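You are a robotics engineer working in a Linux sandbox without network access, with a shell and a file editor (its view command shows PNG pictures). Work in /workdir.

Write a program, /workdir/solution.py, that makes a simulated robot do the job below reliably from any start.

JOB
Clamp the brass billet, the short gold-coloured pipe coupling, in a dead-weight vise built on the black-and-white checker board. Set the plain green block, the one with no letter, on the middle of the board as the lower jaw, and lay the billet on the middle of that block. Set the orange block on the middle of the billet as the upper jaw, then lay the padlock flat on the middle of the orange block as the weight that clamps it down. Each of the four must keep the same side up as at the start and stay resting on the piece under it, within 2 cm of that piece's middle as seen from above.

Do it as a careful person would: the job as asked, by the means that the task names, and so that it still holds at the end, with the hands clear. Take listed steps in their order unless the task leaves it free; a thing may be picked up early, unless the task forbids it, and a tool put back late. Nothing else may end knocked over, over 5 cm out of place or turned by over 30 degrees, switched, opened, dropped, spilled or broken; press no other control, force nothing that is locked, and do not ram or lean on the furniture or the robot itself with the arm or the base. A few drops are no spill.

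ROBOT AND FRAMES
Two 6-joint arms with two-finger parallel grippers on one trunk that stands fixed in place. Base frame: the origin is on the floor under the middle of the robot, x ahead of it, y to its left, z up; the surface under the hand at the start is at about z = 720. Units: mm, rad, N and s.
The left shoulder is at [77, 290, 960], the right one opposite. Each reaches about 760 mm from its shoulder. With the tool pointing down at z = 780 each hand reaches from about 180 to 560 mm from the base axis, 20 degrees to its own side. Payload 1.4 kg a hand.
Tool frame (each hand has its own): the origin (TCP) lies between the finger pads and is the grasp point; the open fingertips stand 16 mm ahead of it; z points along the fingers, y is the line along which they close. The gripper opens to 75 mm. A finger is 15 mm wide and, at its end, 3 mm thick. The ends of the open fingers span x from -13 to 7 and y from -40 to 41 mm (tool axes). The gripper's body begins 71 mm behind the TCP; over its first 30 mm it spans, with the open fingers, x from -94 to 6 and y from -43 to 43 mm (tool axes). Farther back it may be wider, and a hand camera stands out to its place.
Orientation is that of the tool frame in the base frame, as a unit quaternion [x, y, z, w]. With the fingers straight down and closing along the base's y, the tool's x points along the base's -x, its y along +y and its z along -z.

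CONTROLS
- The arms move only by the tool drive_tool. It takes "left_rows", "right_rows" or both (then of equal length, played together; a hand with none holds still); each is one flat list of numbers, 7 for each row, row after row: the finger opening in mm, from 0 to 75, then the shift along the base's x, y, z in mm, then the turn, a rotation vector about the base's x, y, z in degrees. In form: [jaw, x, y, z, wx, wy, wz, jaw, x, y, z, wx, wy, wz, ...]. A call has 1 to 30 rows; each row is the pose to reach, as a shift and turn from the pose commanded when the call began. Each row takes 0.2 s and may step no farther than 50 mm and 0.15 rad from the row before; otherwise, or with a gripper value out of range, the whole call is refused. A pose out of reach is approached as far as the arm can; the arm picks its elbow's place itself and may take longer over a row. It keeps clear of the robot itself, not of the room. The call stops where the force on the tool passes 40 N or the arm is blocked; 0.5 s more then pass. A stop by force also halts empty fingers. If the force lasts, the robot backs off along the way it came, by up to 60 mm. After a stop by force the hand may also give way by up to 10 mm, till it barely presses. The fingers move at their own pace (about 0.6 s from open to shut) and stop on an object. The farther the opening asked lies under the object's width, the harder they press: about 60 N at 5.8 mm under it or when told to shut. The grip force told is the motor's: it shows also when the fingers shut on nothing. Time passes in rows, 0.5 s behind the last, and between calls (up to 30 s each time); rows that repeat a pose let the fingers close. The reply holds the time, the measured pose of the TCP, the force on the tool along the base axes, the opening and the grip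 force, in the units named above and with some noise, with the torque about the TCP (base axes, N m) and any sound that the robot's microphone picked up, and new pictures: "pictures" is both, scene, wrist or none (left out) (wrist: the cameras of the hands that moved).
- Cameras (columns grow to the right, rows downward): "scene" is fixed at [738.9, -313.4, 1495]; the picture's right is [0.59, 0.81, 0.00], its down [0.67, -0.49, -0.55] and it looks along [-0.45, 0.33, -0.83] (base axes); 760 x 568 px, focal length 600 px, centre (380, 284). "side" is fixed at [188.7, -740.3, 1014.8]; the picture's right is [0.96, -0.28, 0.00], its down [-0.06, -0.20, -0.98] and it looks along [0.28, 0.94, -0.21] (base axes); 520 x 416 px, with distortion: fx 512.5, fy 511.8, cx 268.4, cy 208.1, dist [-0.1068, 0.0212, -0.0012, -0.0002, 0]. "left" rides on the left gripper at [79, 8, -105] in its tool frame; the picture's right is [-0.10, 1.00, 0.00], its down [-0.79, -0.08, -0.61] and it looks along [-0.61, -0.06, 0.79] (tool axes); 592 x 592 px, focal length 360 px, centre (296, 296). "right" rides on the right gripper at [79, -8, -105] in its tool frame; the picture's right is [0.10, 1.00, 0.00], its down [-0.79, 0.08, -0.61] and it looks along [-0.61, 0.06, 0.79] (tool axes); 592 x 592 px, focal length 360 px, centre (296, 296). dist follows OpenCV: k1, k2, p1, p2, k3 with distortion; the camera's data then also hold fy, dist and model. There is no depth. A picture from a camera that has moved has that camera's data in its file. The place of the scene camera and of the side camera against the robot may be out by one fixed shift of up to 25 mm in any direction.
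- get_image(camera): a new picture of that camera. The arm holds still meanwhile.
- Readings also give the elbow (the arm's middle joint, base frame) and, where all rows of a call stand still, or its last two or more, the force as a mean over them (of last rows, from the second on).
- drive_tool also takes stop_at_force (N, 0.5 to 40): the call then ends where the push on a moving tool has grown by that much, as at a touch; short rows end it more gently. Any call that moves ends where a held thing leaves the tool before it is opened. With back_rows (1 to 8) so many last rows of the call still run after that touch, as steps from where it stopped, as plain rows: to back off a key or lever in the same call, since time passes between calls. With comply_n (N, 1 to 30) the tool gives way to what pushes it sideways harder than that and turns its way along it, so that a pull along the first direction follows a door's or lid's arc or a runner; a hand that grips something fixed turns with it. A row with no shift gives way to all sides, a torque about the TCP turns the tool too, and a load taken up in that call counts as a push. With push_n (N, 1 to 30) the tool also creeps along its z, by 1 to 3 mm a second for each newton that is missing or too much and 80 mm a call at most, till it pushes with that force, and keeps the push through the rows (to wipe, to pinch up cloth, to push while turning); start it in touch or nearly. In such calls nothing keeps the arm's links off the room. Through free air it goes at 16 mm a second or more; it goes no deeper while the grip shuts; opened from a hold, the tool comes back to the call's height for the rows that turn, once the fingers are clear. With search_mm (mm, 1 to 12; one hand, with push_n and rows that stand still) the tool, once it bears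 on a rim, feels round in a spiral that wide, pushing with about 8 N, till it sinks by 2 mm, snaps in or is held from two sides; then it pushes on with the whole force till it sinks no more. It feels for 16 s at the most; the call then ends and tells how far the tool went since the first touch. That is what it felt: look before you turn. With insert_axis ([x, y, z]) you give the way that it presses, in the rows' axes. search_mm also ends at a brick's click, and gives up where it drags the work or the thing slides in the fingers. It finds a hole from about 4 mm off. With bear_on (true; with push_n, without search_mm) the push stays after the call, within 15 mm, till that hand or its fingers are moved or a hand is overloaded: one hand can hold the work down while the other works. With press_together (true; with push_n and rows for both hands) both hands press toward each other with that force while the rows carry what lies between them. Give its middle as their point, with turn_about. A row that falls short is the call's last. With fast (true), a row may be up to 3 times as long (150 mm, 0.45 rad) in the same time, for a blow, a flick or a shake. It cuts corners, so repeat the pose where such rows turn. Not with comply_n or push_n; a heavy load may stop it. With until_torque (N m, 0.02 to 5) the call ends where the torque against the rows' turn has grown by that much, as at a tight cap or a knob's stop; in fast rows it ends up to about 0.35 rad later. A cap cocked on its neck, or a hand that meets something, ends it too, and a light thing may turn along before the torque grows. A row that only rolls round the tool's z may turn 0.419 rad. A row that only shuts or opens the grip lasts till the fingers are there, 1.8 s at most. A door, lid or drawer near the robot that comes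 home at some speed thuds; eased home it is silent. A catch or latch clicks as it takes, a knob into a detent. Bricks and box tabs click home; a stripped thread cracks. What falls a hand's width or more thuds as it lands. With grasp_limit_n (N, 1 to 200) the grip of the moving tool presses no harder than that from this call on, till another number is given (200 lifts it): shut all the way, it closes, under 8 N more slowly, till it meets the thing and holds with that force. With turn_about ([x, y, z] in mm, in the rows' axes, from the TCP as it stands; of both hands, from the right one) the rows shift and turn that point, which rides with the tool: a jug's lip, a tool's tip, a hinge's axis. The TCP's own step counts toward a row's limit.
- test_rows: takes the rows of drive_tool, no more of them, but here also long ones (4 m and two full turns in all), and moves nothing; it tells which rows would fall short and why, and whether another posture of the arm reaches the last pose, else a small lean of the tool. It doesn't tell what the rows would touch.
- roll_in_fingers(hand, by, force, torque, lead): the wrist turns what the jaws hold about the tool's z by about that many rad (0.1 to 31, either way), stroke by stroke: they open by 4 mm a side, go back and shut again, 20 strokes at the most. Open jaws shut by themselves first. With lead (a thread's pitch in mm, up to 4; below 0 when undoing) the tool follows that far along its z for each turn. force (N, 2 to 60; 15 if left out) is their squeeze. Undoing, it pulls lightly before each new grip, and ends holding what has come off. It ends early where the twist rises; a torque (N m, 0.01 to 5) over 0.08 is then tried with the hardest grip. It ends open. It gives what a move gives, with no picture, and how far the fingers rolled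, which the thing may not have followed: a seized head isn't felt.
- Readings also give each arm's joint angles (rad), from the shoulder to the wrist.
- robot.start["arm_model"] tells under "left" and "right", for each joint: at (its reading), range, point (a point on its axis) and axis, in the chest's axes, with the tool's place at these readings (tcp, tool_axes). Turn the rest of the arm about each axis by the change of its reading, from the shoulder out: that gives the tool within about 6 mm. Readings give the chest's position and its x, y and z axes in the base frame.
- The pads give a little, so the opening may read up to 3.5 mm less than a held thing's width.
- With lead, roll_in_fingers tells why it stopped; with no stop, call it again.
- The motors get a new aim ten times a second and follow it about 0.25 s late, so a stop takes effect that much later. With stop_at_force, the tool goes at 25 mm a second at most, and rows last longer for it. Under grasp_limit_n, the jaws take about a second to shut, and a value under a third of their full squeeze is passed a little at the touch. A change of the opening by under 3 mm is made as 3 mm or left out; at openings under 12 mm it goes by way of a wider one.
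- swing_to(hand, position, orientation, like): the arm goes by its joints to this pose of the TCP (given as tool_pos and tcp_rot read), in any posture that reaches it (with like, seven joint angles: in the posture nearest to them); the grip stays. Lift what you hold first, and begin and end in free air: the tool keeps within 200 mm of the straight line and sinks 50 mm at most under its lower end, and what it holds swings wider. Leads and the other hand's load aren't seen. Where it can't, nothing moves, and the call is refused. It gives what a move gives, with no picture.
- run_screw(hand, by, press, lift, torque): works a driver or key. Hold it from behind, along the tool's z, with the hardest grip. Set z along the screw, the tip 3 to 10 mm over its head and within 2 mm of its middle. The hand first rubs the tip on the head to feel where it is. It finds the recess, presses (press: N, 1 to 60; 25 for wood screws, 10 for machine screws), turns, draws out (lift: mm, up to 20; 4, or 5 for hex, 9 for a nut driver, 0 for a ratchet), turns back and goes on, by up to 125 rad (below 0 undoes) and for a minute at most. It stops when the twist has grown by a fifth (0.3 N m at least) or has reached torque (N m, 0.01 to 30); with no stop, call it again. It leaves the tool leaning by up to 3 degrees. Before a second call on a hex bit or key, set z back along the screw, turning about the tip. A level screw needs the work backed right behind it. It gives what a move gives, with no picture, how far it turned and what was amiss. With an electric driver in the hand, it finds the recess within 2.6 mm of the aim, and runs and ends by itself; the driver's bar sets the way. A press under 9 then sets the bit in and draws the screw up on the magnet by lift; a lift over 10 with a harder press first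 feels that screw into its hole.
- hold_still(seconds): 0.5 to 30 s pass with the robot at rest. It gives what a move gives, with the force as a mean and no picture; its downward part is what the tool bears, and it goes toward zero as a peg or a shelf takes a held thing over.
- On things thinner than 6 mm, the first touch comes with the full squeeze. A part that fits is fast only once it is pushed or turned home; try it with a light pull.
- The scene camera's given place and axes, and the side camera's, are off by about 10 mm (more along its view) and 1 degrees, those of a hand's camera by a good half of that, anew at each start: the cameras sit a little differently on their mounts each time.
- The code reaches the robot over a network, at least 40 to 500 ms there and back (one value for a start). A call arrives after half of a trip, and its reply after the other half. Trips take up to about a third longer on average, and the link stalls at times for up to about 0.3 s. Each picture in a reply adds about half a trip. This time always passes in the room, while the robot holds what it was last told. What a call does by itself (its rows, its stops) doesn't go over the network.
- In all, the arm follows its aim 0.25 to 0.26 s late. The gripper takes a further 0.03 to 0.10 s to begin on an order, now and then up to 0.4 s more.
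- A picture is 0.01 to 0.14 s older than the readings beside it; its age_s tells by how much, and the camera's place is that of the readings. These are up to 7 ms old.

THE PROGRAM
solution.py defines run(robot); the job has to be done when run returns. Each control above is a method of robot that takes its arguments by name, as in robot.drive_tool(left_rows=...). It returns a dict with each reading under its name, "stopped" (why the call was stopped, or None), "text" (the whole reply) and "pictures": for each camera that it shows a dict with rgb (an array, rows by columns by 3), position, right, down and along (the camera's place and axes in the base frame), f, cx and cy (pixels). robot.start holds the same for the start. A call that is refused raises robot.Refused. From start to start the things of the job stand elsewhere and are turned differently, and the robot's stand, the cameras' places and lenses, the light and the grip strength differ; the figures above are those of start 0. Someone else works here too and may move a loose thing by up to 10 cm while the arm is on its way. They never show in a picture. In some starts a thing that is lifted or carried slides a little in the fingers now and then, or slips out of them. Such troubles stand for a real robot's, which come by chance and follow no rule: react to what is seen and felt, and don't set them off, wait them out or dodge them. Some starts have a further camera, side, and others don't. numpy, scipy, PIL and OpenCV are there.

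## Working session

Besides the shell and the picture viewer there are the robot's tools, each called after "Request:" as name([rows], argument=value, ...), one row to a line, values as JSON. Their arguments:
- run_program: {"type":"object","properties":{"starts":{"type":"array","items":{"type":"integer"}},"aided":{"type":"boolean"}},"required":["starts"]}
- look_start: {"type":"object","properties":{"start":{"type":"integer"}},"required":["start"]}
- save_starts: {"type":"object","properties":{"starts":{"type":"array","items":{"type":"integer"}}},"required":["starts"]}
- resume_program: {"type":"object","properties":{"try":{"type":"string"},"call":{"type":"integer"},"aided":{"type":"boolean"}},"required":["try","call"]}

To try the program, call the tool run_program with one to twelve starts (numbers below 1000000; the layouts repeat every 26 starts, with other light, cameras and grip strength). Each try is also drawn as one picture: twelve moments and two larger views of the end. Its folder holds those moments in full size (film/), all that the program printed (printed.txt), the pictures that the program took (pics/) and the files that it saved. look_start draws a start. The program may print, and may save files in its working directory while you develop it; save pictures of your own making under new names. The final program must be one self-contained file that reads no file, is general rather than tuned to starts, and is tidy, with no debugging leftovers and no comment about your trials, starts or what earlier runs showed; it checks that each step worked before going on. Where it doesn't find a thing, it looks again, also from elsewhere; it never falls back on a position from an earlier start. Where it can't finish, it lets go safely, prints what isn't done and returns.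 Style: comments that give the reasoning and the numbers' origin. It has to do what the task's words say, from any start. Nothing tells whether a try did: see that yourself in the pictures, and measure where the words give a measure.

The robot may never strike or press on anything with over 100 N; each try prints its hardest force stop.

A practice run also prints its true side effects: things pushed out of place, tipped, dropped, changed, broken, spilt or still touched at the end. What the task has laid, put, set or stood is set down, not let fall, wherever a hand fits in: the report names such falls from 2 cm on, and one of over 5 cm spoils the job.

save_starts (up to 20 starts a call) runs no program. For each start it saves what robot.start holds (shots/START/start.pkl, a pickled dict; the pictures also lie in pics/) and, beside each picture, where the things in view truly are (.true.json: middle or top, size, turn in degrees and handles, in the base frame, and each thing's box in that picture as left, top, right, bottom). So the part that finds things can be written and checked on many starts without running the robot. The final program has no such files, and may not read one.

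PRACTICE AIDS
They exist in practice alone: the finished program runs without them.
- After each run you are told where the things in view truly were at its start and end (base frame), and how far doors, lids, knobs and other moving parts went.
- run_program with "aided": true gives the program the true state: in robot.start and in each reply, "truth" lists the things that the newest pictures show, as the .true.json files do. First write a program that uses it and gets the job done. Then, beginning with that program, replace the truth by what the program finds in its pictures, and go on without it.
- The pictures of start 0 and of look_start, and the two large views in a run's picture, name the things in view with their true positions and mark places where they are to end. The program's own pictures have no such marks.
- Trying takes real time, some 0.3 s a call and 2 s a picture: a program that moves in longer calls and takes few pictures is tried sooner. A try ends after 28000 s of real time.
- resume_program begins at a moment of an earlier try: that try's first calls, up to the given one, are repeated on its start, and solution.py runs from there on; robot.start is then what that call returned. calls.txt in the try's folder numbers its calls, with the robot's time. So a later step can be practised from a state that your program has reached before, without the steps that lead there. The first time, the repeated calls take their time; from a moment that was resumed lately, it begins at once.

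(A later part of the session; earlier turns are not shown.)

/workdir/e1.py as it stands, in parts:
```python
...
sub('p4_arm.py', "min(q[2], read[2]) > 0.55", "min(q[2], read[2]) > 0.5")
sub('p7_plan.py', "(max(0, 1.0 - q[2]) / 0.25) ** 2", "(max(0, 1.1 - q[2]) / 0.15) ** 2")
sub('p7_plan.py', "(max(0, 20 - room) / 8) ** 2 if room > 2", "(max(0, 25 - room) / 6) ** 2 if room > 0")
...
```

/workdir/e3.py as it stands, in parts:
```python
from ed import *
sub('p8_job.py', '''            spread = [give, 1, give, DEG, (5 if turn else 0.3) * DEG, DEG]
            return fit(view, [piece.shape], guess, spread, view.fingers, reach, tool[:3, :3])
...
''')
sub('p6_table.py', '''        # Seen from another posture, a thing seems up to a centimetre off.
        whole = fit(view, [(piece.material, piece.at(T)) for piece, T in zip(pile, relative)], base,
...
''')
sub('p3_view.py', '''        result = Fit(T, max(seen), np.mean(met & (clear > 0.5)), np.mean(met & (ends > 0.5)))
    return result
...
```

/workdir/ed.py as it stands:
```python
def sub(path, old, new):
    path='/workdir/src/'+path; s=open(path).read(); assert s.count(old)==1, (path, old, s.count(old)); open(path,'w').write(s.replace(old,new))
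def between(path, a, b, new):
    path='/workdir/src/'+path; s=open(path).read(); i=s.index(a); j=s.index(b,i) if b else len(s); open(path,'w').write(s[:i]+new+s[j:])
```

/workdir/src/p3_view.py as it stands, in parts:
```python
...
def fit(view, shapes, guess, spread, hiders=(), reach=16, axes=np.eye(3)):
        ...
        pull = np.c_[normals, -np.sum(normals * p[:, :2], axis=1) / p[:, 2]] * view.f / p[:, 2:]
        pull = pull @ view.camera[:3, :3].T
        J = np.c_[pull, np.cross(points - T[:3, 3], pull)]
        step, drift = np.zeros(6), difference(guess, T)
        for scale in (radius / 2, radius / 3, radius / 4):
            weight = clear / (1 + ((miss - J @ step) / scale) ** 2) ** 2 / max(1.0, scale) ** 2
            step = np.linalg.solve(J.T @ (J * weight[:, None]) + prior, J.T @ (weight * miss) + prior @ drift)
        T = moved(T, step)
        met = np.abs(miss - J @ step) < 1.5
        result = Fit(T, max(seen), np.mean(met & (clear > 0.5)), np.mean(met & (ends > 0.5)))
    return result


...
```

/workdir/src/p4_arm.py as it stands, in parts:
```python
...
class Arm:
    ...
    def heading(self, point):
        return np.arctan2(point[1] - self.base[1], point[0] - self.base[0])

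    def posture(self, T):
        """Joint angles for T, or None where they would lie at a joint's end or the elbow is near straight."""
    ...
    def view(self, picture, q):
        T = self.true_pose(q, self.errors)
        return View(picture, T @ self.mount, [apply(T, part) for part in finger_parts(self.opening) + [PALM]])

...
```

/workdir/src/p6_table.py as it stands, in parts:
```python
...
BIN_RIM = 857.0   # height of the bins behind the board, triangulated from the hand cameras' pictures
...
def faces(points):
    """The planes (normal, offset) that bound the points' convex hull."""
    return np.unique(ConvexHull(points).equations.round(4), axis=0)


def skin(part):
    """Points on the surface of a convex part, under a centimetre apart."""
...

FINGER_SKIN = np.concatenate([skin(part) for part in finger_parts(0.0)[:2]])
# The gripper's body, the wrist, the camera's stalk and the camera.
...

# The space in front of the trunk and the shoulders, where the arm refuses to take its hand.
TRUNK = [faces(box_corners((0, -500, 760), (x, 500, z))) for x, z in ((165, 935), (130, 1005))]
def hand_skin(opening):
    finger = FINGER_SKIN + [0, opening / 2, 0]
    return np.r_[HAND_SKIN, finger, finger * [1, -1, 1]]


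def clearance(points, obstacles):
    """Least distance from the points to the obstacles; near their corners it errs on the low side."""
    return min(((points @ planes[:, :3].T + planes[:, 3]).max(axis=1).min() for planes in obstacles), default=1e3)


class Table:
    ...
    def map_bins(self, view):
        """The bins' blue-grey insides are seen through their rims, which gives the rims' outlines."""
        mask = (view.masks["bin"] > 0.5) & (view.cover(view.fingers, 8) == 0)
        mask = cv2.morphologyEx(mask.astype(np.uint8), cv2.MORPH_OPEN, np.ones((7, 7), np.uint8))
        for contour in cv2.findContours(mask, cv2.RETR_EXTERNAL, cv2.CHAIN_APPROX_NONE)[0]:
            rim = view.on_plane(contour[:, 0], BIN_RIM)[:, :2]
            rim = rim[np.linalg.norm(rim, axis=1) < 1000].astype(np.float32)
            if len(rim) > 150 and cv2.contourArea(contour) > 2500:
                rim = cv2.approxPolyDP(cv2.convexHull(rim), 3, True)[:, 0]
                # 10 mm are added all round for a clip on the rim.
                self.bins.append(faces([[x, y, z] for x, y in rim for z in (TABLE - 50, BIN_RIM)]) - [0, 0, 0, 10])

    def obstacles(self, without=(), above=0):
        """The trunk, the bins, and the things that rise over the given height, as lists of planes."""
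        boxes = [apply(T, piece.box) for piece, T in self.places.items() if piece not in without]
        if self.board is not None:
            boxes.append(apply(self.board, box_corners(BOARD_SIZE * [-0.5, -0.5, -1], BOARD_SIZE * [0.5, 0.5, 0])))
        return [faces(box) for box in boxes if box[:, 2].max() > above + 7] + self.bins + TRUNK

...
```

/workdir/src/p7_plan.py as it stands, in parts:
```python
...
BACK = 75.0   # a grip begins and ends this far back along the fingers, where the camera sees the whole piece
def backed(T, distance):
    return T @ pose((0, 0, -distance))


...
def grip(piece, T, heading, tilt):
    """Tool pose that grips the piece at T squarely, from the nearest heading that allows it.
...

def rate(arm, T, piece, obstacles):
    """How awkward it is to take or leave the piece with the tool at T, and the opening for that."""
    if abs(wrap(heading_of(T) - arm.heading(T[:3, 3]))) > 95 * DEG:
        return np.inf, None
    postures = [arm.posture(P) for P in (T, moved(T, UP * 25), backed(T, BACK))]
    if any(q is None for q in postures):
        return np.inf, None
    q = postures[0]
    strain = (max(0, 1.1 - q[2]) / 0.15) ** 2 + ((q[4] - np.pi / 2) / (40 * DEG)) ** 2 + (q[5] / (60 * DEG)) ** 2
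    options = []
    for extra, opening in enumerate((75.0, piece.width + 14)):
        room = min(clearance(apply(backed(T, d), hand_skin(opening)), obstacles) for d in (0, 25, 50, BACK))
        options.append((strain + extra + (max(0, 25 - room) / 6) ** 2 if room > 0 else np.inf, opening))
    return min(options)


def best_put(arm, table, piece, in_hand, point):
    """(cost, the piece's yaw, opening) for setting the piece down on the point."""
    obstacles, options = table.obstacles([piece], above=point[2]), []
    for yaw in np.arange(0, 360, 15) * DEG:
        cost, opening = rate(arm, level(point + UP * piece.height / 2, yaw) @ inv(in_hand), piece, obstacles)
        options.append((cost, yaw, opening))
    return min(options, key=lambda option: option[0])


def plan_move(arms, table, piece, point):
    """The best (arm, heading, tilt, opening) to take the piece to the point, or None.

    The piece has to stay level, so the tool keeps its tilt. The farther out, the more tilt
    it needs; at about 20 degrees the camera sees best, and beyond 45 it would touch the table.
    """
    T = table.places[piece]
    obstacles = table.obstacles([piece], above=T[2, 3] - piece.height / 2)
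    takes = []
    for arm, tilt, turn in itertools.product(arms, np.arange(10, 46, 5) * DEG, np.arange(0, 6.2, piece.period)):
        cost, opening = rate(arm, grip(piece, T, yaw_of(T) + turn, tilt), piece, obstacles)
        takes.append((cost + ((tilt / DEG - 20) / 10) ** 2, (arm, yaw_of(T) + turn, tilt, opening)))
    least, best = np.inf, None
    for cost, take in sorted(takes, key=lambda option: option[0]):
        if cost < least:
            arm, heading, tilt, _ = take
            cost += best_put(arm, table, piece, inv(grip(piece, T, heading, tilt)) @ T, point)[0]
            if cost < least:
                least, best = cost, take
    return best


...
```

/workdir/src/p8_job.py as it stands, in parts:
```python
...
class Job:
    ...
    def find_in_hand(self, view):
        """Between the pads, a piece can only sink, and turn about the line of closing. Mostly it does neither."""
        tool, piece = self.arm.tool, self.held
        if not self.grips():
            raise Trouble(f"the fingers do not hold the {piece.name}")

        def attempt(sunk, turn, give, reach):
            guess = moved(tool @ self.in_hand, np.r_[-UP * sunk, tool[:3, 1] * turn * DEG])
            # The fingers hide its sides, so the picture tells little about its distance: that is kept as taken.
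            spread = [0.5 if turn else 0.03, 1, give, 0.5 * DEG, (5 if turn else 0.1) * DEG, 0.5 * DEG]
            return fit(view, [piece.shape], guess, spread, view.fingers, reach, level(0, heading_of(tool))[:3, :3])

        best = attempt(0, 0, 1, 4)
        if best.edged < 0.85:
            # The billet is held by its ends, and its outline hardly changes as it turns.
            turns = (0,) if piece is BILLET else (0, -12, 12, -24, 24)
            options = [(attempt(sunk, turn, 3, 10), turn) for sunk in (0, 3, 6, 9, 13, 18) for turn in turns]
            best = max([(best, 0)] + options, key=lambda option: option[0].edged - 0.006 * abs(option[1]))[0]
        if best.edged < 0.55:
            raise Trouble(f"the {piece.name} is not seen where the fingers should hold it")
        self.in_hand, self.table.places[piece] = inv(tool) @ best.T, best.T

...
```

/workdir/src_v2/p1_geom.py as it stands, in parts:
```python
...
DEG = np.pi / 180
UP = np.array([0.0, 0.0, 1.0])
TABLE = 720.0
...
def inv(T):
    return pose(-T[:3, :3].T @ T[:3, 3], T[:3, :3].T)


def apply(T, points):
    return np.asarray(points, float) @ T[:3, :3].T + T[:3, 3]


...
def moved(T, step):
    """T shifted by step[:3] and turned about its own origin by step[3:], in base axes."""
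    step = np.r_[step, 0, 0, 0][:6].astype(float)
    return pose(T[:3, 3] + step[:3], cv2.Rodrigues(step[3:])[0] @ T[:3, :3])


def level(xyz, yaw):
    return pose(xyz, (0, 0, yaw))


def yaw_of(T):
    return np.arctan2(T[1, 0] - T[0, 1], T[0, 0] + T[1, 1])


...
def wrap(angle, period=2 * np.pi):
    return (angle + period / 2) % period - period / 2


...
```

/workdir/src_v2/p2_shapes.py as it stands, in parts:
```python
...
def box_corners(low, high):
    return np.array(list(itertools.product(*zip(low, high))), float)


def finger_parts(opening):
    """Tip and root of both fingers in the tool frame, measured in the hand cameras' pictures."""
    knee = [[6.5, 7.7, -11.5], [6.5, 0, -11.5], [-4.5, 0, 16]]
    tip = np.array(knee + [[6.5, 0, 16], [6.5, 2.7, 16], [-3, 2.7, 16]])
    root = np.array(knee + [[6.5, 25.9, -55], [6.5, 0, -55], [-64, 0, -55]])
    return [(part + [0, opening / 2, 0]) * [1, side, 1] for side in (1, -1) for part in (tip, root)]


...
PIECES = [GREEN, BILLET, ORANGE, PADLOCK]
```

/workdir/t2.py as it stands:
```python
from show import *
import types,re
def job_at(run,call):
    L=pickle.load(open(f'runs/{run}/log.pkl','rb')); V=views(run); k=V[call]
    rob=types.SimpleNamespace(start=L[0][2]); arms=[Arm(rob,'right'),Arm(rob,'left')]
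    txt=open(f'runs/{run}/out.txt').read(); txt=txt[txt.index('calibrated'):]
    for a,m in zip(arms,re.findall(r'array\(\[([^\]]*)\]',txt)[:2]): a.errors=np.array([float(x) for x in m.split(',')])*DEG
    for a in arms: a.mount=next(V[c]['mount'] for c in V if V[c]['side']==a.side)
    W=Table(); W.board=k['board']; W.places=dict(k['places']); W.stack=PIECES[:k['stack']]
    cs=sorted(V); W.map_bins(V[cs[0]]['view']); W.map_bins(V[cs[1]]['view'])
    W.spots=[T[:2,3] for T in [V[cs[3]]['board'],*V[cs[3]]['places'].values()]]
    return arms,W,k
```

```bash
cd /workdir && cat > e4.py <<'EOF'
from ed import *
between('p6_table.py','FINGER_SKIN = ','# The space in front', '''# The left finger with the plate at its base, when shut.
FINGER_SKIN = np.concatenate([skin(part) for part in finger_parts(0.0)[:2] + [box_corners((-92, 0, -65), (6.5, 20, -53))]])
# The gripper's body, the wrist, the camera's stalk and the camera.
HAND_SKIN = np.concatenate([skin(box_corners(low, high)) for low, high in [
    ((-94, -43, -125), (6, 43, -65)), ((-120, -55, -215), (6, 55, -125)),
    ((6, -15, -130), (80, 15, -95)), ((64, -24, -120), (94, 24, -90))]])
''')
sub('p6_table.py','''                # 10 mm are added all round for a clip on the rim.
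                self.bins.append(faces([[x, y, z] for x, y in rim for z in (TABLE - 50, BIN_RIM)]) - [0, 0, 0, 10])
''','''                self.bins.append(faces([[x, y, z] for x, y in rim for z in (TABLE - 50, BIN_RIM)]))
''')
sub('p3_view.py','''        met = np.abs(miss - J @ step) < 1.5
''','''        # The picture is sharp to 1.5 px, and the shapes are true to 0.8 mm.
        met = np.abs(miss - J @ step) < np.maximum(1.5, 0.8 * view.f / p[:, 2])
''')
sub('p8_job.py',"for sunk in (0, 3, 6, 9, 13, 18) for turn in turns]","for sunk in range(0, 25, 3) for turn in turns]")
sub('p8_job.py',"if best.edged < 0.55:","if best.edged < 0.45:")
sub('p7_plan.py','def rate(arm, T, piece, obstacles):','def rate(arm, T, piece, obstacles, needed=3):')
sub('p7_plan.py','if room > 0 else','if room > needed else')
sub('p7_plan.py','''def best_put(arm, table, piece, in_hand, point):''','''def best_put(arm, table, piece, in_hand, point, needed=-3):''')
sub('p7_plan.py','''@ inv(in_hand), piece, obstacles)''','''@ inv(in_hand), piece, obstacles, needed)''')
sub('p7_plan.py','''inv(grip(piece, T, heading, tilt)) @ T, point)[0]''','''inv(grip(piece, T, heading, tilt)) @ T, point, needed=3)[0]''')
EOF
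python3 e4.py; cat > g12.py <<'EOF'
"""Plans of all moves with the bins and things as a recorded run mapped them."""
from t2 import *
import glob,time
for run in sorted(r.split('/')[1] for p in sys.argv[1:] for r in glob.glob(f'runs/{p}')):
    K=pickle.load(open(f'runs/{run}/looks.pkl','rb')); c=next(k['call'] for k in K[3:] if len(k['places'])==4)
    arms,W,k=job_at(run,c); W.stack=[]; o=[]; t=time.time()
    for P in PIECES:
        seat=W.seat(); k=plan_move(arms,W,P,seat)
        if k is None: o.append(P.name[0]+' NONE'); W.places[P]=level(seat+UP*P.height/2,0); W.stack.append(P); continue
        a,h,tilt,op=k; T=W.places[P]; g=grip(P,T,h,tilt); ih=inv(g)@T; c,yaw,op2=best_put(a,W,P,ih,seat); g2=level(seat+UP*P.height/2,yaw)@inv(ih)
        room=lambda g,op,z:min(clearance(apply(backed(g,d),hand_skin(op)),W.obstacles([P],z)) for d in (0,25,50,75))
        o.append(f"{P.name[0]} {a.side[0]} h{wrap(h)/DEG:4.0f} t{tilt/DEG:.0f} o{op:.0f} r{room(g,op,720):3.0f}/{room(g2,op2,seat[2]):3.0f} e{a.posture(g)[2]:.1f}/{a.posture(g2)[2]:.1f}")
        W.places[P]=level(seat+UP*P.height/2,yaw); W.stack.append(P)
    print(run[9:],' | '.join(o),round(time.time()-t,1))
EOF
time OMP_NUM_THREADS=1 python3 g12.py '01[12]_*'
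```

```text
0 g r h  39 t30 o75 r 14/ 37 e1.4/0.9 | b r h   0 t35 o75 r 31/ 38 e1.8/1.1 | o l h -22 t45 o75 r 28/ 56 e1.9/1.0 | p r h   1 t35 o75 r 33/ 39 e2.5/1.0 6.0
10 g r h  38 t30 o75 r 43/ 25 e1.1/1.4 | b r h   1 t25 o75 r 33/ 22 e1.8/1.2 | o l h  37 t45 o75 r 30/ 59 e1.2/1.0 | p r h   2 t20 o75 r 36/ 34 e2.0/1.0 3.1
15 g NONE | b r h   0 t30 o75 r 30/ 21 e2.0/1.2 | o NONE | p r h  -1 t25 o75 r 24/ 21 e2.0/1.0 3.1
16 g l h  -3 t40 o75 r 63/ 21 e2.3/1.0 | b l h   1 t40 o75 r 66/ 82 e1.4/1.1 | o l h  -9 t40 o75 r 20/ 82 e1.6/1.0 | p r h   2 t45 o75 r 63/ 91 e2.5/1.0 5.6
23 g NONE | b r h   2 t20 o66 r  8/ 52 e2.2/1.2 | o l h -71 t35 o75 r 21/ 38 e1.9/1.0 | p r h   2 t20 o75 r 49/ 52 e2.3/1.1 2.3
24 g NONE | b r h   1 t10 o75 r 15/ 32 e0.9/0.8 | o l h-105 t25 o75 r 26/ 40 e1.6/1.2 | p r h   1 t15 o75 r 28/ 36 e1.7/0.9 2.5
5 g r h  89 t20 o75 r 44/ 25 e1.1/1.5 | b r h  -3 t15 o75 r 27/ 26 e1.9/1.3 | o l h   0 t40 o75 r 19/ 53 e1.9/1.1 | p r h   0 t25 o54 r 10/ 50 e2.2/1.6 3.2
9 g NONE | b r h   2 t25 o75 r 19/ 22 e1.2/1.5 | o r h 102 t35 o75 r 24/ 41 e1.0/1.8 | p r h   1 t20 o75 r 50/ 33 e2.2/1.3 2.7
1 g r h  62 t30 o75 r 28/ 70 e1.0/1.2 | b r h   1 t30 o75 r 30/ 88 e1.7/1.2 | o l h  29 t45 o64 r 14/130 e1.1/1.3 | p r h   0 t30 o75 r 56/ 90 e2.1/1.1 4.4
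11 g r h  81 t30 o75 r 28/ 44 e1.0/1.1 | b l h  -2 t30 o75 r 48/ 59 e2.0/1.2 | o l h  43 t35 o75 r 23/ 63 e1.6/1.3 | p r h  -1 t30 o75 r 64/ 55 e2.1/1.0 3.2
12 g NONE | b r h  -1 t35 o75 r 41/ 24 e1.6/1.0 | o l h  11 t45 o75 r 13/ 35 e1.6/0.9 | p r h  -0 t30 o75 r 45/ 21 e2.4/1.0 3.7
13 g r h  43 t25 o75 r 61/ 45 e1.3/1.1 | b r h   0 t25 o75 r 36/ 57 e1.7/1.1 | o l h -44 t40 o75 r 23/ 70 e1.4/0.9 | p r h  -1 t25 o75 r 47/ 60 e2.3/1.0 2.7
14 g l h -33 t35 o75 r 38/ 25 e2.3/1.1 | b l h   2 t35 o75 r 26/ 62 e2.0/1.1 | o l h -26 t35 o64 r  9/ 65 e1.6/1.0 | p l h   2 t35 o75 r 28/ 72 e1.6/1.0 5.7
17 g r h  63 t30 o75 r 28/ 52 e1.0/1.8 | b r h  -2 t20 o75 r 42/ 59 e1.6/1.5 | o l h -14 t40 o64 r 11/ 84 e1.7/1.0 | p r h  -1 t15 o75 r 19/ 64 e2.3/1.2 3.3
2 g r h  30 t20 o75 r 60/ 60 e1.1/1.3 | b r h  -0 t15 o75 r 36/ 66 e1.9/1.1 | o l h  47 t35 o75 r 17/ 93 e1.4/1.1 | p r h  -1 t15 o75 r 30/ 67 e2.4/1.0 1.8
3 g NONE | b r h   1 t25 o75 r 27/ 21 e1.2/1.0 | o r h  71 t40 o75 r 20/ 26 e0.8/1.5 | p r h   1 t25 o75 r 40/ 21 e2.1/1.0 3.0
4 g r h  64 t30 o75 r 28/ 38 e1.4/1.1 | b r h  -1 t30 o75 r 36/ 44 e2.1/1.1 | o l h   2 t35 o75 r 40/ 54 e1.8/1.0 | p r h  -2 t30 o75 r 49/ 45 e2.3/1.0 5.8
6 g NONE | b r h   0 t25 o75 r 19/ 28 e1.6/1.1 | o l h -29 t30 o64 r 21/ 45 e1.8/1.2 | p r h   0 t25 o75 r 43/ 37 e2.0/1.0 3.7
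7 g l h -27 t35 o75 r 51/ 31 e2.3/1.0 | b l h   1 t35 o75 r 44/ 88 e1.7/1.0 | o l h  62 t40 o75 r 19/ 84 e1.0/1.2 | p r h   0 t35 o75 r 28/ 93 e2.5/0.9 5.5
8 g r h  36 t20 o75 r 24/ 44 e1.1/1.2 | b r h  -3 t20 o75 r 48/ 45 e1.6/1.2 | o r h  11 t40 o75 r 42/ 77 e1.0/1.8 | p r h  -2 t20 o75 r 37/ 66 e2.1/1.1 3.1
real	1m37.175s
user	1m28.023s
sys	0m8.892s
```

```bash
cd /workdir && cat > t9.py <<'EOF'
from t2 import *
for run in sys.argv[2:]:
    P=PIECES[int(sys.argv[1])]
    K=pickle.load(open(f'runs/{run}/looks.pkl','rb')); c=next(k['call'] for k in K[3:] if len(k['places'])==4)
    arms,W,k=job_at(run,c); W.stack=[]
    for Q in PIECES[:PIECES.index(P)]: W.places[Q]=level(W.seat()+UP*Q.height/2,0); W.stack.append(Q)
    T=W.places[P]; print(run,T[:3,3],W.seat(),len(W.bins))
    G=np.dstack(np.meshgrid(np.arange(200,800,5),np.arange(-500,500,5))).reshape(-1,2)
    ins=np.array([clearance(np.array([[x,y,800.]]),W.bins)<0 for x,y in G]); I=G[ins]
    print(' bins',[I[s][np.argmin(I[s,0]+abs(I[s,1]))] for s in(I[:,1]<0,I[:,1]>0)],I[:,0].min())
    for arm in arms:
      for turn in np.arange(0,6.2,P.period):
        h=wrap(yaw_of(T)+turn)
        if abs(wrap(h-arm.heading(T[:3,3])))>95*DEG: continue
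        for tilt in (15,25,35,45):
            g=grip(P,T,h,tilt*DEG); q=[arm.posture(X) is not None for X in (g,moved(g,UP*25),backed(g,BACK))]
            obs=W.obstacles([P],720)
            cl=[round(min(clearance(apply(backed(g,d),hand_skin(75)),[o]) for d in (0,25,50,75))) for o in obs]
            if all(q): print('  ',arm.side,round(h/DEG),tilt,cl,round(rate(arm,g,P,obs)[0],1),np.round(best_put(arm,W,P,inv(g)@T,W.seat(),3)[:2],1))
EOF
python3 t9.py 0 012_start6 011_start24 011_start15 012_start12; python3 t9.py 2 011_start15
```

```text
012_start6 [355.57 164.46 739.93] [528.  -6. 730.] 3
 bins [array([ 560, -115]), array([320, 145])] 305
   right 38 25 [58, 59, 109, 89, 158, 126, -15, 42, 77] inf [0.2 0.3]
   right 38 35 [52, 64, 108, 96, 131, 142, -15, 25, 55] inf [0.1 0.5]
   right 38 45 [48, 65, 107, 101, 123, 157, -15, -2, 25] inf [0.4 0.5]
   right 128 35 [17, 43, 75, 34, 114, 111, -15, 119, 154] inf [0.1 5.2]
   right 128 45 [1, 35, 58, 24, 84, 110, -8, 130, 165] inf [0.4 5.2]
   left 38 15 [64, 55, 121, 81, 175, 106, -15, 64, 99] inf [inf  0.]
   left 38 25 [58, 59, 109, 89, 158, 126, -15, 42, 77] inf [0.2 5.8]
   left 38 35 [52, 64, 108, 96, 131, 142, -15, 25, 55] inf [0.  5.8]
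   left 38 45 [48, 65, 107, 101, 123, 157, -15, -2, 25] inf [0.2 5.5]
   left -52 15 [65, 54, 125, 81, 182, 119, -14, 84, 119] inf [inf  0.]
   left -52 25 [73, 64, 137, 91, 199, 127, -14, 67, 102] inf [0.2 1. ]
   left -52 35 [80, 73, 150, 97, 212, 135, -12, 43, 75] inf [0. 1.]
   left -52 45 [88, 80, 164, 105, 226, 142, -14, 16, 51] inf [0.2 0.8]
011_start24 [334.47 166.03 739.83] [488. -20. 730.] 3
 bins [array([ 570, -110]), array([300, 150])] 295
   right 4 25 [9, 53, 69, 100, 241, 156, -13, -1, 34] inf [0.  0.5]
   right 4 35 [11, 62, 69, 103, 241, 173, -14, -23, 12] inf [0.  0.5]
   right 4 45 [12, 67, 68, 106, 242, 191, -13, -39, -11] inf [0.  0.5]
   right 94 15 [31, 31, 72, 77, 159, 158, -12, 107, 142] inf [0.  5.2]
   right 94 25 [26, 29, 51, 56, 132, 158, -12, 108, 143] inf [0.  5.2]
   right 94 35 [21, 27, 29, 40, 110, 161, -12, 109, 144] inf [0.  5.2]
   right 94 45 [14, 22, 5, 40, 88, 166, -14, 109, 144] inf [0.  5.2]
   left 4 15 [9, 43, 70, 97, 241, 133, -15, 26, 61] inf [4.1 5.5]
   left 4 25 [9, 53, 69, 100, 241, 156, -13, -1, 34] inf [0.  5.8]
   left 4 35 [11, 62, 69, 103, 241, 173, -14, -23, 12] inf [0.  5.8]
   left 4 45 [12, 67, 68, 106, 242, 191, -13, -39, -11] inf [0.3 6. ]
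   left -86 15 [24, 40, 80, 89, 217, 156, -14, 103, 138] inf [3.9 0.8]
   left -86 25 [29, 41, 90, 101, 241, 152, -14, 102, 137] inf [0. 1.]
   left -86 35 [35, 43, 101, 114, 258, 152, -13, 100, 135] inf [0. 1.]
   left -86 45 [37, 45, 110, 132, 275, 152, -16, 99, 134] inf [0.3 1.3]
011_start15 [381.52 133.24 739.65] [562. -94. 730.] 3
 bins [array([ 605, -110]), array([325, 125])] 320
   right 4 15 [123, 65, 229, 106, 220, 142, -15, 73, 108] inf [inf  0.]
   right 4 25 [121, 75, 227, 107, 222, 163, -16, 46, 81] inf [inf  0.]
   right 4 35 [120, 86, 226, 106, 225, 180, -16, 24, 59] inf [11.8  6. ]
   right 4 45 [120, 96, 224, 111, 228, 198, -16, 5, 36] inf [3.8 5.5]
   right 94 15 [71, 60, 157, 98, 196, 159, -16, 154, 189] inf [inf  0.]
   right 94 25 [56, 58, 132, 96, 168, 159, -16, 155, 190] inf [inf  0.]
   right 94 35 [40, 56, 108, 94, 159, 159, -16, 156, 191] inf [11.9  4.5]
   right 94 45 [25, 56, 87, 83, 152, 159, -15, 157, 192] inf [3.9 3.9]
   left 4 15 [123, 65, 229, 106, 220, 142, -15, 73, 108] inf [inf  0.]
   left 4 25 [121, 75, 227, 107, 222, 163, -16, 46, 81] inf [inf  0.]
   left 4 35 [120, 86, 226, 106, 225, 180, -16, 24, 59] inf [inf  0.]
   left 4 45 [120, 96, 224, 111, 228, 198, -16, 5, 36] inf [1.2 5.5]
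   left -86 15 [111, 64, 209, 91, 198, 160, -16, 150, 185] inf [inf  0.]
   left -86 25 [126, 67, 232, 106, 221, 160, -16, 149, 184] inf [inf  0.]
   left -86 35 [143, 69, 249, 123, 238, 161, -16, 147, 182] inf [inf  0.]
   left -86 45 [160, 70, 267, 141, 255, 161, -16, 146, 181] inf [1.2 0.8]
012_start12 [379.01  87.55 739.65] [574. -92. 730.] 3
 bins [array([ 600, -120]), array([325, 100])] 325
   right -4 15 [51, 97, 195, 97, 150, 141, -12, 70, 105] inf [inf  0.]
   right -4 25 [59, 112, 196, 112, 172, 164, -15, 43, 78] inf [inf  0.]
   right -4 35 [71, 128, 196, 128, 189, 180, -15, 21, 56] inf [inf  0.]
   right -4 45 [76, 145, 197, 146, 207, 198, -15, 5, 33] inf [9. 6.]
   right 86 15 [56, 109, 126, 111, 168, 163, -17, 148, 183] inf [inf  0.]
   right 86 25 [47, 113, 106, 108, 168, 165, -17, 146, 181] inf [inf  0.]
   right 86 35 [38, 117, 85, 106, 168, 167, -16, 145, 180] inf [inf  0.]
   right 86 45 [32, 122, 66, 102, 168, 169, -12, 144, 179] inf [9.  4.5]
   left -4 15 [51, 97, 195, 97, 150, 141, -12, 70, 105] inf [inf  0.]
   left -4 25 [59, 112, 196, 112, 172, 164, -15, 43, 78] inf [inf  0.]
   left -4 35 [71, 128, 196, 128, 189, 180, -15, 21, 56] inf [inf  0.]
   left -4 45 [76, 145, 197, 146, 207, 198, -15, 5, 33] inf [12.1  6. ]
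   left -94 15 [49, 114, 171, 111, 174, 161, -16, 151, 186] inf [inf  0.]
   left -94 25 [53, 109, 195, 113, 174, 158, -16, 152, 187] inf [inf  0.]
   left -94 35 [63, 101, 211, 115, 174, 153, -17, 154, 189] inf [inf  0.]
   left -94 45 [68, 97, 229, 118, 184, 148, -17, 154, 189] inf [12.1  1.3]
011_start15 [534.26 152.85 734.56] [562. -94. 797.] 3
 bins [array([ 605, -110]), array([325, 125])] 320
   left -5 15 [159, 158, 255, 119, 195, 32, 36, 225, 260] 0.0 [inf  0.]
   left -5 25 [160, 159, 256, 120, 198, 32, 11, 197, 232] 5.6 [inf  0.]
   left -5 35 [161, 160, 257, 121, 204, 32, -11, 174, 209] inf [inf  0.]
   left -5 45 [163, 162, 257, 123, 210, 41, -11, 150, 185] inf [0.3 5.5]
   left -95 15 [136, 135, 232, 104, 176, 28, 107, 306, 341] 1.8 [inf  0.]
   left -95 25 [160, 159, 256, 120, 198, 19, 110, 307, 342] 3.3 [inf  0.]
   left -95 35 [177, 176, 273, 137, 215, 1, 113, 309, 344] 17.1 [inf  0.]
   left -95 45 [196, 195, 292, 156, 232, -7, 117, 310, 345] inf [0.3 0.8]
```

```bash
cd /workdir && ls && wc -l src/*.py && cat build.sh && cat t2.py && cat g12.py
```

```text
__pycache__
a1.py
a2.py
a3.py
a4.py
a5.py
a6.py
a7.py
a8.py
build.sh
cal1.pkl
cal4.pkl
cal6.pkl
corners.pkl
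devlib.py
e1.py
e2.py
e3.py
e4.py
ed.py
exp1_body.py
exp2_body.py
exp3_body.py
exp4_body.py
f1.py
f2.py
f3.py
f4.py
g1.py
g10.py
g11.py
g12.py
g2.py
g3.py
g4.py
g5.pkl
g5.py
g6.py
g7.py
g8.py
g9.py
joints.py
k1.py
k2.py
k3.py
k4.py
kin.py
lib.py
pics
r1.py
rel.py
replay.py
runs
seg.sh
shapes_dev.py
sheet.py
shots
show.py
slips.py
solution.py
src
src_v1
src_v2
start0
t1.py
t10.py
t11.py
t12.py
t2.py
t3.py
t4.py
t5.py
t6.py
t7.py
t8.py
t9.py
tru.py
truth_all.txt
v1.py
v2.py
v3.py
views.pkl
viz
   56 src/dev.py
   73 src/p1_geom.py
   71 src/p2_shapes.py
  175 src/p3_view.py
  203 src/p4_arm.py
  106 src/p5_board.py
  231 src/p6_table.py
  103 src/p7_plan.py
  361 src/p8_job.py
   22 src/rec.py
 1401 total
#!/bin/sh
cd /workdir
if [ "$1" = final ]; then cat src/p*.py > solution.py; else cat src/p*.py src/rec.py src/dev.py $1 > solution.py; fi
python3 -m py_compile solution.py
from show import *
import types,re
def job_at(run,call):
    L=pickle.load(open(f'runs/{run}/log.pkl','rb')); V=views(run); k=V[call]
    rob=types.SimpleNamespace(start=L[0][2]); arms=[Arm(rob,'right'),Arm(rob,'left')]
    txt=open(f'runs/{run}/out.txt').read(); txt=txt[txt.index('calibrated'):]
    for a,m in zip(arms,re.findall(r'array\(\[([^\]]*)\]',txt)[:2]): a.errors=np.array([float(x) for x in m.split(',')])*DEG
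    for a in arms: a.mount=next(V[c]['mount'] for c in V if V[c]['side']==a.side)
    W=Table(); W.board=k['board']; W.places=dict(k['places']); W.stack=PIECES[:k['stack']]
    cs=sorted(V); W.map_bins(V[cs[0]]['view']); W.map_bins(V[cs[1]]['view'])
    W.spots=[T[:2,3] for T in [V[cs[3]]['board'],*V[cs[3]]['places'].values()]]
    return arms,W,k
"""Plans of all moves with the bins and things as a recorded run mapped them."""
from t2 import *
import glob,time
for run in sorted(r.split('/')[1] for p in sys.argv[1:] for r in glob.glob(f'runs/{p}')):
    K=pickle.load(open(f'runs/{run}/looks.pkl','rb')); c=next(k['call'] for k in K[3:] if len(k['places'])==4)
    arms,W,k=job_at(run,c); W.stack=[]; o=[]; t=time.time()
    for P in PIECES:
        seat=W.seat(); k=plan_move(arms,W,P,seat)
        if k is None: o.append(P.name[0]+' NONE'); W.places[P]=level(seat+UP*P.height/2,0); W.stack.append(P); continue
        a,h,tilt,op=k; T=W.places[P]; g=grip(P,T,h,tilt); ih=inv(g)@T; c,yaw,op2=best_put(a,W,P,ih,seat); g2=level(seat+UP*P.height/2,yaw)@inv(ih)
        room=lambda g,op,z:min(clearance(apply(backed(g,d),hand_skin(op)),W.obstacles([P],z)) for d in (0,25,50,75))
        o.append(f"{P.name[0]} {a.side[0]} h{wrap(h)/DEG:4.0f} t{tilt/DEG:.0f} o{op:.0f} r{room(g,op,720):3.0f}/{room(g2,op2,seat[2]):3.0f} e{a.posture(g)[2]:.1f}/{a.posture(g2)[2]:.1f}")
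        W.places[P]=level(seat+UP*P.height/2,yaw); W.stack.append(P)
    print(run[9:],' | '.join(o),round(time.time()-t,1))
```

```bash
cd /workdir && cat src/p1_geom.py src/p2_shapes.py src/p3_view.py
```

```text
import contextlib
import itertools

import cv2
import numpy as np
from scipy.optimize import least_squares
from scipy.spatial import ConvexHull
from scipy.spatial.transform import Rotation

DEG = np.pi / 180
UP = np.array([0.0, 0.0, 1.0])
TABLE = 720.0


# ---------------------------------------------------------------- poses (4 x 4 matrices, mm)

def pose(xyz=(0, 0, 0), turn=(0, 0, 0)):
    """Pose from a position and a rotation vector or matrix."""
    T = np.eye(4)
    turn = np.asarray(turn, float)
    T[:3, :3] = turn if turn.ndim == 2 else cv2.Rodrigues(turn)[0]
    T[:3, 3] = xyz
    return T


def inv(T):
    return pose(-T[:3, :3].T @ T[:3, 3], T[:3, :3].T)


def apply(T, points):
    return np.asarray(points, float) @ T[:3, :3].T + T[:3, 3]


def rotvec(R):
    return Rotation.from_matrix(R).as_rotvec()


def nearest_rotation(M):
    u, _, vt = np.linalg.svd(M)
    return u @ vt


def difference(A, B):
    """Shift and turn, in base axes, that take pose B to pose A."""
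    return np.r_[A[:3, 3] - B[:3, 3], rotvec(A[:3, :3] @ B[:3, :3].T)]


def moved(T, step):
    """T shifted by step[:3] and turned about its own origin by step[3:], in base axes."""
    step = np.r_[step, 0, 0, 0][:6].astype(float)
    return pose(T[:3, 3] + step[:3], cv2.Rodrigues(step[3:])[0] @ T[:3, :3])


def level(xyz, yaw):
    return pose(xyz, (0, 0, yaw))


def yaw_of(T):
    return np.arctan2(T[1, 0] - T[0, 1], T[0, 0] + T[1, 1])


def lean_of(T):
    return np.arccos(np.clip(T[2, 2], -1, 1))


def wrap(angle, period=2 * np.pi):
    return (angle + period / 2) % period - period / 2


def tool_axes(yaw, tilt):
    """Fingers down, then tipped forward by tilt, forward being the heading yaw; they close level."""
    return cv2.Rodrigues(UP * yaw)[0] @ cv2.Rodrigues(np.array([0, -tilt, 0.0]))[0] @ np.diag([-1.0, 1, -1])


# ---------------------------------------------------------------- shapes (unions of convex parts)

def rounded_box(size, corner, edge):
    """Box about the origin, its upright edges rounded by corner and the others by edge."""
    x, y, z = np.array(size) / 2
    points = []
    for a, b in itertools.product(np.linspace(0, np.pi / 2, 5), np.linspace(0, np.pi / 2, 4)):
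        r = corner - edge + edge * np.cos(b)
        points.append([x - corner + r * np.cos(a), y - corner + r * np.sin(a), z - edge + edge * np.sin(b)])
    return np.concatenate([np.array(points) * s for s in itertools.product((-1, 1), repeat=3)])


def box_corners(low, high):
    return np.array(list(itertools.product(*zip(low, high))), float)


def finger_parts(opening):
    """Tip and root of both fingers in the tool frame, measured in the hand cameras' pictures."""
    knee = [[6.5, 7.7, -11.5], [6.5, 0, -11.5], [-4.5, 0, 16]]
    tip = np.array(knee + [[6.5, 0, 16], [6.5, 2.7, 16], [-3, 2.7, 16]])
    root = np.array(knee + [[6.5, 25.9, -55], [6.5, 0, -55], [-64, 0, -55]])
    return [(part + [0, opening / 2, 0]) * [1, side, 1] for side in (1, -1) for part in (tip, root)]


# What the hand camera sees of the fingers' bases and the gripper's body.
PALM = box_corners((-94, -70, -100), (8, 70, -50))

def hex_nut(y0, y1, flats, chamfer):
    """Hexagon along y with a corner up, its corners turned off at both ends."""
    a = np.arange(24) * np.pi / 12
    r = flats / 2 / np.cos(a % (np.pi / 3) - np.pi / 6)
    cut = chamfer * (r - r.min()) / np.ptp(r)
    rings = [(y0 + 0 * a, r.min()), (y0 + cut, r), (y1 - cut, r), (y1 + 0 * a, r.min())]
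    return np.concatenate([np.c_[k * np.sin(a), y, k * np.cos(a)] for y, k in rings])


def tube(y0, y1, radius):
    a = np.arange(24) * np.pi / 12
    return np.concatenate([np.c_[radius * np.sin(a), y + 0 * a, radius * np.cos(a)] for y in (y0, y1)])


class Piece:
    """One of the four. Its origin is its balance point, at half height; the fingers close along its y.

    parts is what shows in its material's colour, low and high bound all of it, and that
    outline repeats when it is turned by period.
    """

    def __init__(self, name, material, parts, low, high, period):
        self.name, self.material, self.parts, self.period = name, material, parts, period
        self.box = box_corners(low, high)
        self.width, self.height = high[1] - low[1], high[2] - low[2]
        self.shape = (material, parts)

    def at(self, T):
        return [apply(T, part) for part in self.parts]


# Sizes as measured in the hand cameras' pictures, with the board's squares for scale.
GREEN = Piece("green block", "green", [rounded_box((50, 50, 40), 5, 4.5)], (-25, -25, -20), (25, 25, 20), np.pi / 2)
BILLET = Piece("billet", "brass", [hex_nut(10.6, 26, 26.8, 1.2), hex_nut(-26, -10.6, 26.8, 1.2),
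                                   hex_nut(-3.4, 3.4, 24.1, 0.7), tube(-10.6, 10.6, 10.6)],
               (-15.5, -26, -13.5), (15.5, 26, 13.5), np.pi)
ORANGE = Piece("orange block", "orange", [rounded_box((50, 50, 30), 5, 4.5)], (-25, -25, -15), (25, 25, 15), np.pi / 2)
# The steel shackle sticks out along x, and draws the balance point 3 mm out of the brass body's middle.
PADLOCK = Piece("padlock", "brass", [rounded_box((36, 40, 15.3), 4.4, 2) - [3, 0, 0]], (-21, -20, -7.6), (41, 20, 7.6), np.pi)
SHACKLE = np.array([[28 + 10 * np.cos(a), 10 * np.sin(a), 0] for a in np.linspace(-2, 2, 15)])
PIECES = [GREEN, BILLET, ORANGE, PADLOCK]



# ---------------------------------------------------------------- pictures

class View:
    """A picture with its camera's pose, and how much each pixel looks like each material."""

    def __init__(self, picture, camera, fingers=()):
        self.camera, self.to_camera = camera, inv(camera)
        self.f = picture["f"]
        self.centre = np.array([picture["cx"], picture["cy"]]) - 0.5
        self.rgb = picture["rgb"].astype(np.float32)
        self.grey = self.rgb.mean(axis=2)
        self.fingers = list(fingers)
        # Logarithms of colour ratios don't depend on brightness, and the pale table gives
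        # the camera's colour cast. As (red/green, green/blue), green paint then lies near
        # (-0.55, 0.37), orange paint near (0.48, 0.6), brass near (0.15, 0.35).
        self.log = log = np.log(cv2.GaussianBlur(self.rgb, (0, 0), 0.7) + 10)
        rg, gb = log[..., 0] - log[..., 1], log[..., 1] - log[..., 2]
        pale = (self.grey >= np.percentile(self.grey, 60)) & (np.hypot(rg, gb) < 0.3)
        rg, gb = rg - np.median(rg[pale]), gb - np.median(gb[pale])
        self.white = float(np.median(self.grey[pale]))
        self.masks = {
            "green": ramp(-rg, 0.05, 0.45),
            "orange": ramp(rg, 0.2, 0.42),
            "brass": ramp(gb, 0.05, 0.3) * ramp(rg, -0.15, -0.02) * ramp(-rg, -0.42, -0.28),
            "bin": ramp(-rg - gb, 0.06, 0.18) * (self.grey > 0.3 * self.white),
            "dark": ramp(-self.grey / self.white, -0.75, -0.35),
        }

    def project(self, points):
        p = apply(self.to_camera, points)
        return self.f * p[..., :2] / np.maximum(p[..., 2:], 1.0) + self.centre

    def on_plane(self, pixels, z):
        """Where the rays of these pixels meet the level plane at height z (NaN if they don't)."""
        xy = (np.asarray(pixels, float) - self.centre) / self.f
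        ray = np.concatenate([xy, np.ones_like(xy[..., :1])], axis=-1) @ self.camera[:3, :3].T
        drop = np.where(ray[..., 2:] < -0.03, ray[..., 2:], np.nan)
        return self.camera[:3, 3] + ray * (z - self.camera[2, 3]) / drop

    def within(self, pixels, margin=0):
        size = np.array(self.grey.shape[::-1])
        return np.all((pixels >= margin) & (pixels <= size - 1 - margin), axis=-1)

    def cover(self, parts, grow=0):
        """Mask of the pixels that these convex parts (in the base frame) take up."""
        mask = np.zeros(self.grey.shape, np.uint8)
        for part in parts:
            if apply(self.to_camera, part)[:, 2].min() > 5:
                hull = cv2.convexHull(np.round(self.project(part) * 8).astype(np.int32))
                cv2.fillConvexPoly(mask, hull, 1, shift=3)
        return cv2.dilate(mask, np.ones((2 * grow + 1,) * 2, np.uint8)) if grow else mask


def ramp(x, low, high):
    return np.clip((x - low) / (high - low), 0, 1).astype(np.float32)


def sample(image, pixels):
    xy = np.atleast_3d(pixels).astype(np.float32) if pixels.ndim == 3 else pixels[None].astype(np.float32)
    values = cv2.remap(image, xy, None, cv2.INTER_LINEAR, borderMode=cv2.BORDER_REPLICATE)
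    return values if pixels.ndim == 3 else values[0]


def outline(view, parts, hidden):
    """Points on the silhouette of a union of convex parts, every 3 px.

    Gives them in space and in the picture, their outward normals, and the share of the
    silhouette that is neither hidden nor out of the picture.
    """
    rims, hulls = [], []
    for part in parts:
        flat = view.project(part)
        ring = cv2.convexHull(flat.astype(np.float32), returnPoints=False)[:, 0]
        if cv2.contourArea(flat[ring].astype(np.float32), oriented=True) < 0:
            ring = ring[::-1]
        side = np.roll(flat[ring], -1, axis=0) - flat[ring]
        length = np.linalg.norm(side, axis=1) + 1e-9
        normal = np.c_[side[:, 1], -side[:, 0]] / length[:, None]
        run = np.r_[0, np.cumsum(length)]
        at = np.arange(1.5, run[-1], max(3.0, run[-1] / 400))
        k = np.searchsorted(run, at) - 1
        share = ((at - run[k]) / length[k])[:, None]
        rims.append((part[ring[k]] * (1 - share) + part[np.roll(ring, -1)[k]] * share, normal[k]))
        hulls.append((normal, np.sum(normal * flat[ring], axis=1)))
    points, normals = (np.concatenate(x) for x in zip(*rims))
    pixels = view.project(points)
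    outer = np.ones(len(points), bool)
    for normal, offset in hulls:
        outer &= ((pixels + 2.5 * normals) @ normal.T - offset).max(axis=1) > 0
    seen = outer & view.within(pixels, 4) & (apply(view.to_camera, points)[:, 2] > 20)
    if seen.any():
        seen &= sample(hidden, pixels) == 0
    return points[seen], pixels[seen], normals[seen], seen.sum() / max(outer.sum(), 1)


def find_edges(view, material, pixels, normals, reach):
    """Along each normal, the distance in px to the edge, how clear it is, and how clearly the material ends there.

    From afar the material's mask picks the edge. From near any change of colour counts too, since
    brass mirrors its neighbours and paint goes grey in the hand's shadow. The steepest change,
    which the mask's thresholds don't bias, then places the edge to a fraction of a pixel.
    """
    along = np.arange(-2 * reach - 10, 2 * reach + 11) * 0.5
    line = pixels[:, None] + along[None, :, None] * normals[:, None]
    kernel = np.r_[np.ones(7), 0, -np.ones(7)][None].astype(np.float32) / 7
    step = score = cv2.filter2D(sample(view.masks[material], line), -1, kernel)
    if reach <= 6:
        change = np.linalg.norm(cv2.filter2D(sample(view.log, line), -1, kernel[:, 4:-4] * 7 / 3), axis=2)
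        score = step + 0.6 * change / (change + 0.3)
    rows = np.arange(len(pixels))
    best = np.where(np.abs(along) <= reach, score - 0.25 * np.abs(along) / max(reach, 6), -9).argmax(axis=1)
    colour = sample(view.rgb, line)
    slope = np.zeros_like(step)
    slope[:, 1:-1] = np.sum((colour[:, 2:] - colour[:, :-2]) ** 2, axis=2)
    near = np.abs(along - along[best][:, None]) <= 1.5
    peak = np.where(near, slope, -1).argmax(axis=1)
    weight = np.where(np.abs(along - along[peak][:, None]) <= 1.0, slope, 0) + 1e-9
    return weight @ along / weight.sum(axis=1), ramp(score[rows, best], 0.1, 0.4), ramp(step[rows, best], 0.1, 0.4)


class Fit:
    """A fitted pose, with the shares of the outline that are in view, on an edge, and on the material's edge."""

    def __init__(self, T, seen=0.0, edged=0.0, match=0.0):
        self.T, self.seen, self.edged, self.match = T, seen, edged, match

    def found(self, edged):
        """Whether enough of the outline is in view and lies on edges, over half as much on the material's."""
        return self.seen >= 0.4 and self.edged >= edged and self.match >= 0.55 * edged


def fit(view, shapes, guess, spread, hiders=(), reach=16, axes=np.eye(3)):
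    """Move a rigid set of (material, convex parts) from the guess till its outline meets the picture's.

    spread holds the guess's standard deviations: shift in mm and turn in rad, along the given axes.
    Later shapes may hide earlier ones, and hiders (convex parts in the base frame) hide all.
    """
    T, result = guess, Fit(guess)
    both = np.kron(np.eye(2), axes)
    prior = both @ np.diag(1 / np.square(spread)) @ both.T
    fixed = view.cover(hiders, 3)
    for radius in [r for r in (40, 40, 26, 26, 16, 16, 10, 10, 6, 6, 4, 3, 3, 3) if r <= reach]:
        hidden, found, seen = fixed, [], []
        for k, (material, parts) in reversed(list(enumerate(shapes))):
            parts = [apply(T, part) for part in parts]
            points, pixels, normals, share = outline(view, parts, hidden)
            seen.append(share)
            if len(points):
                found.append((points, normals) + find_edges(view, material, pixels, normals, radius))
            if k:
                hidden = hidden | view.cover(parts, 3)
        if sum(len(f[0]) for f in found) < 10:
            return Fit(guess)
        points, normals, miss, clear, ends = (np.concatenate(x) for x in zip(*found))
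        p = apply(view.to_camera, points)
        pull = np.c_[normals, -np.sum(normals * p[:, :2], axis=1) / p[:, 2]] * view.f / p[:, 2:]
        pull = pull @ view.camera[:3, :3].T
        J = np.c_[pull, np.cross(points - T[:3, 3], pull)]
        step, drift = np.zeros(6), difference(guess, T)
        for scale in (radius / 2, radius / 3, radius / 4):
            weight = clear / (1 + ((miss - J @ step) / scale) ** 2) ** 2 / max(1.0, scale) ** 2
            step = np.linalg.solve(J.T @ (J * weight[:, None]) + prior, J.T @ (weight * miss) + prior @ drift)
        T = moved(T, step)
        # The picture is sharp to 1.5 px, and the shapes are true to 0.8 mm.
        met = np.abs(miss - J @ step) < np.maximum(1.5, 0.8 * view.f / p[:, 2])
        result = Fit(T, max(seen), np.mean(met & (clear > 0.5)), np.mean(met & (ends > 0.5)))
    return result


def refit(view, shapes, guess, spread, hiders, reach):
    """Fit from a guess that may be exact. Then a short reach is surer, as it can't jump to a face's inner edge."""
    near, far = (fit(view, shapes, guess, spread, hiders, r) for r in (3, reach))
    return near if near.edged > max(0.7, far.edged - 0.03) else far
```

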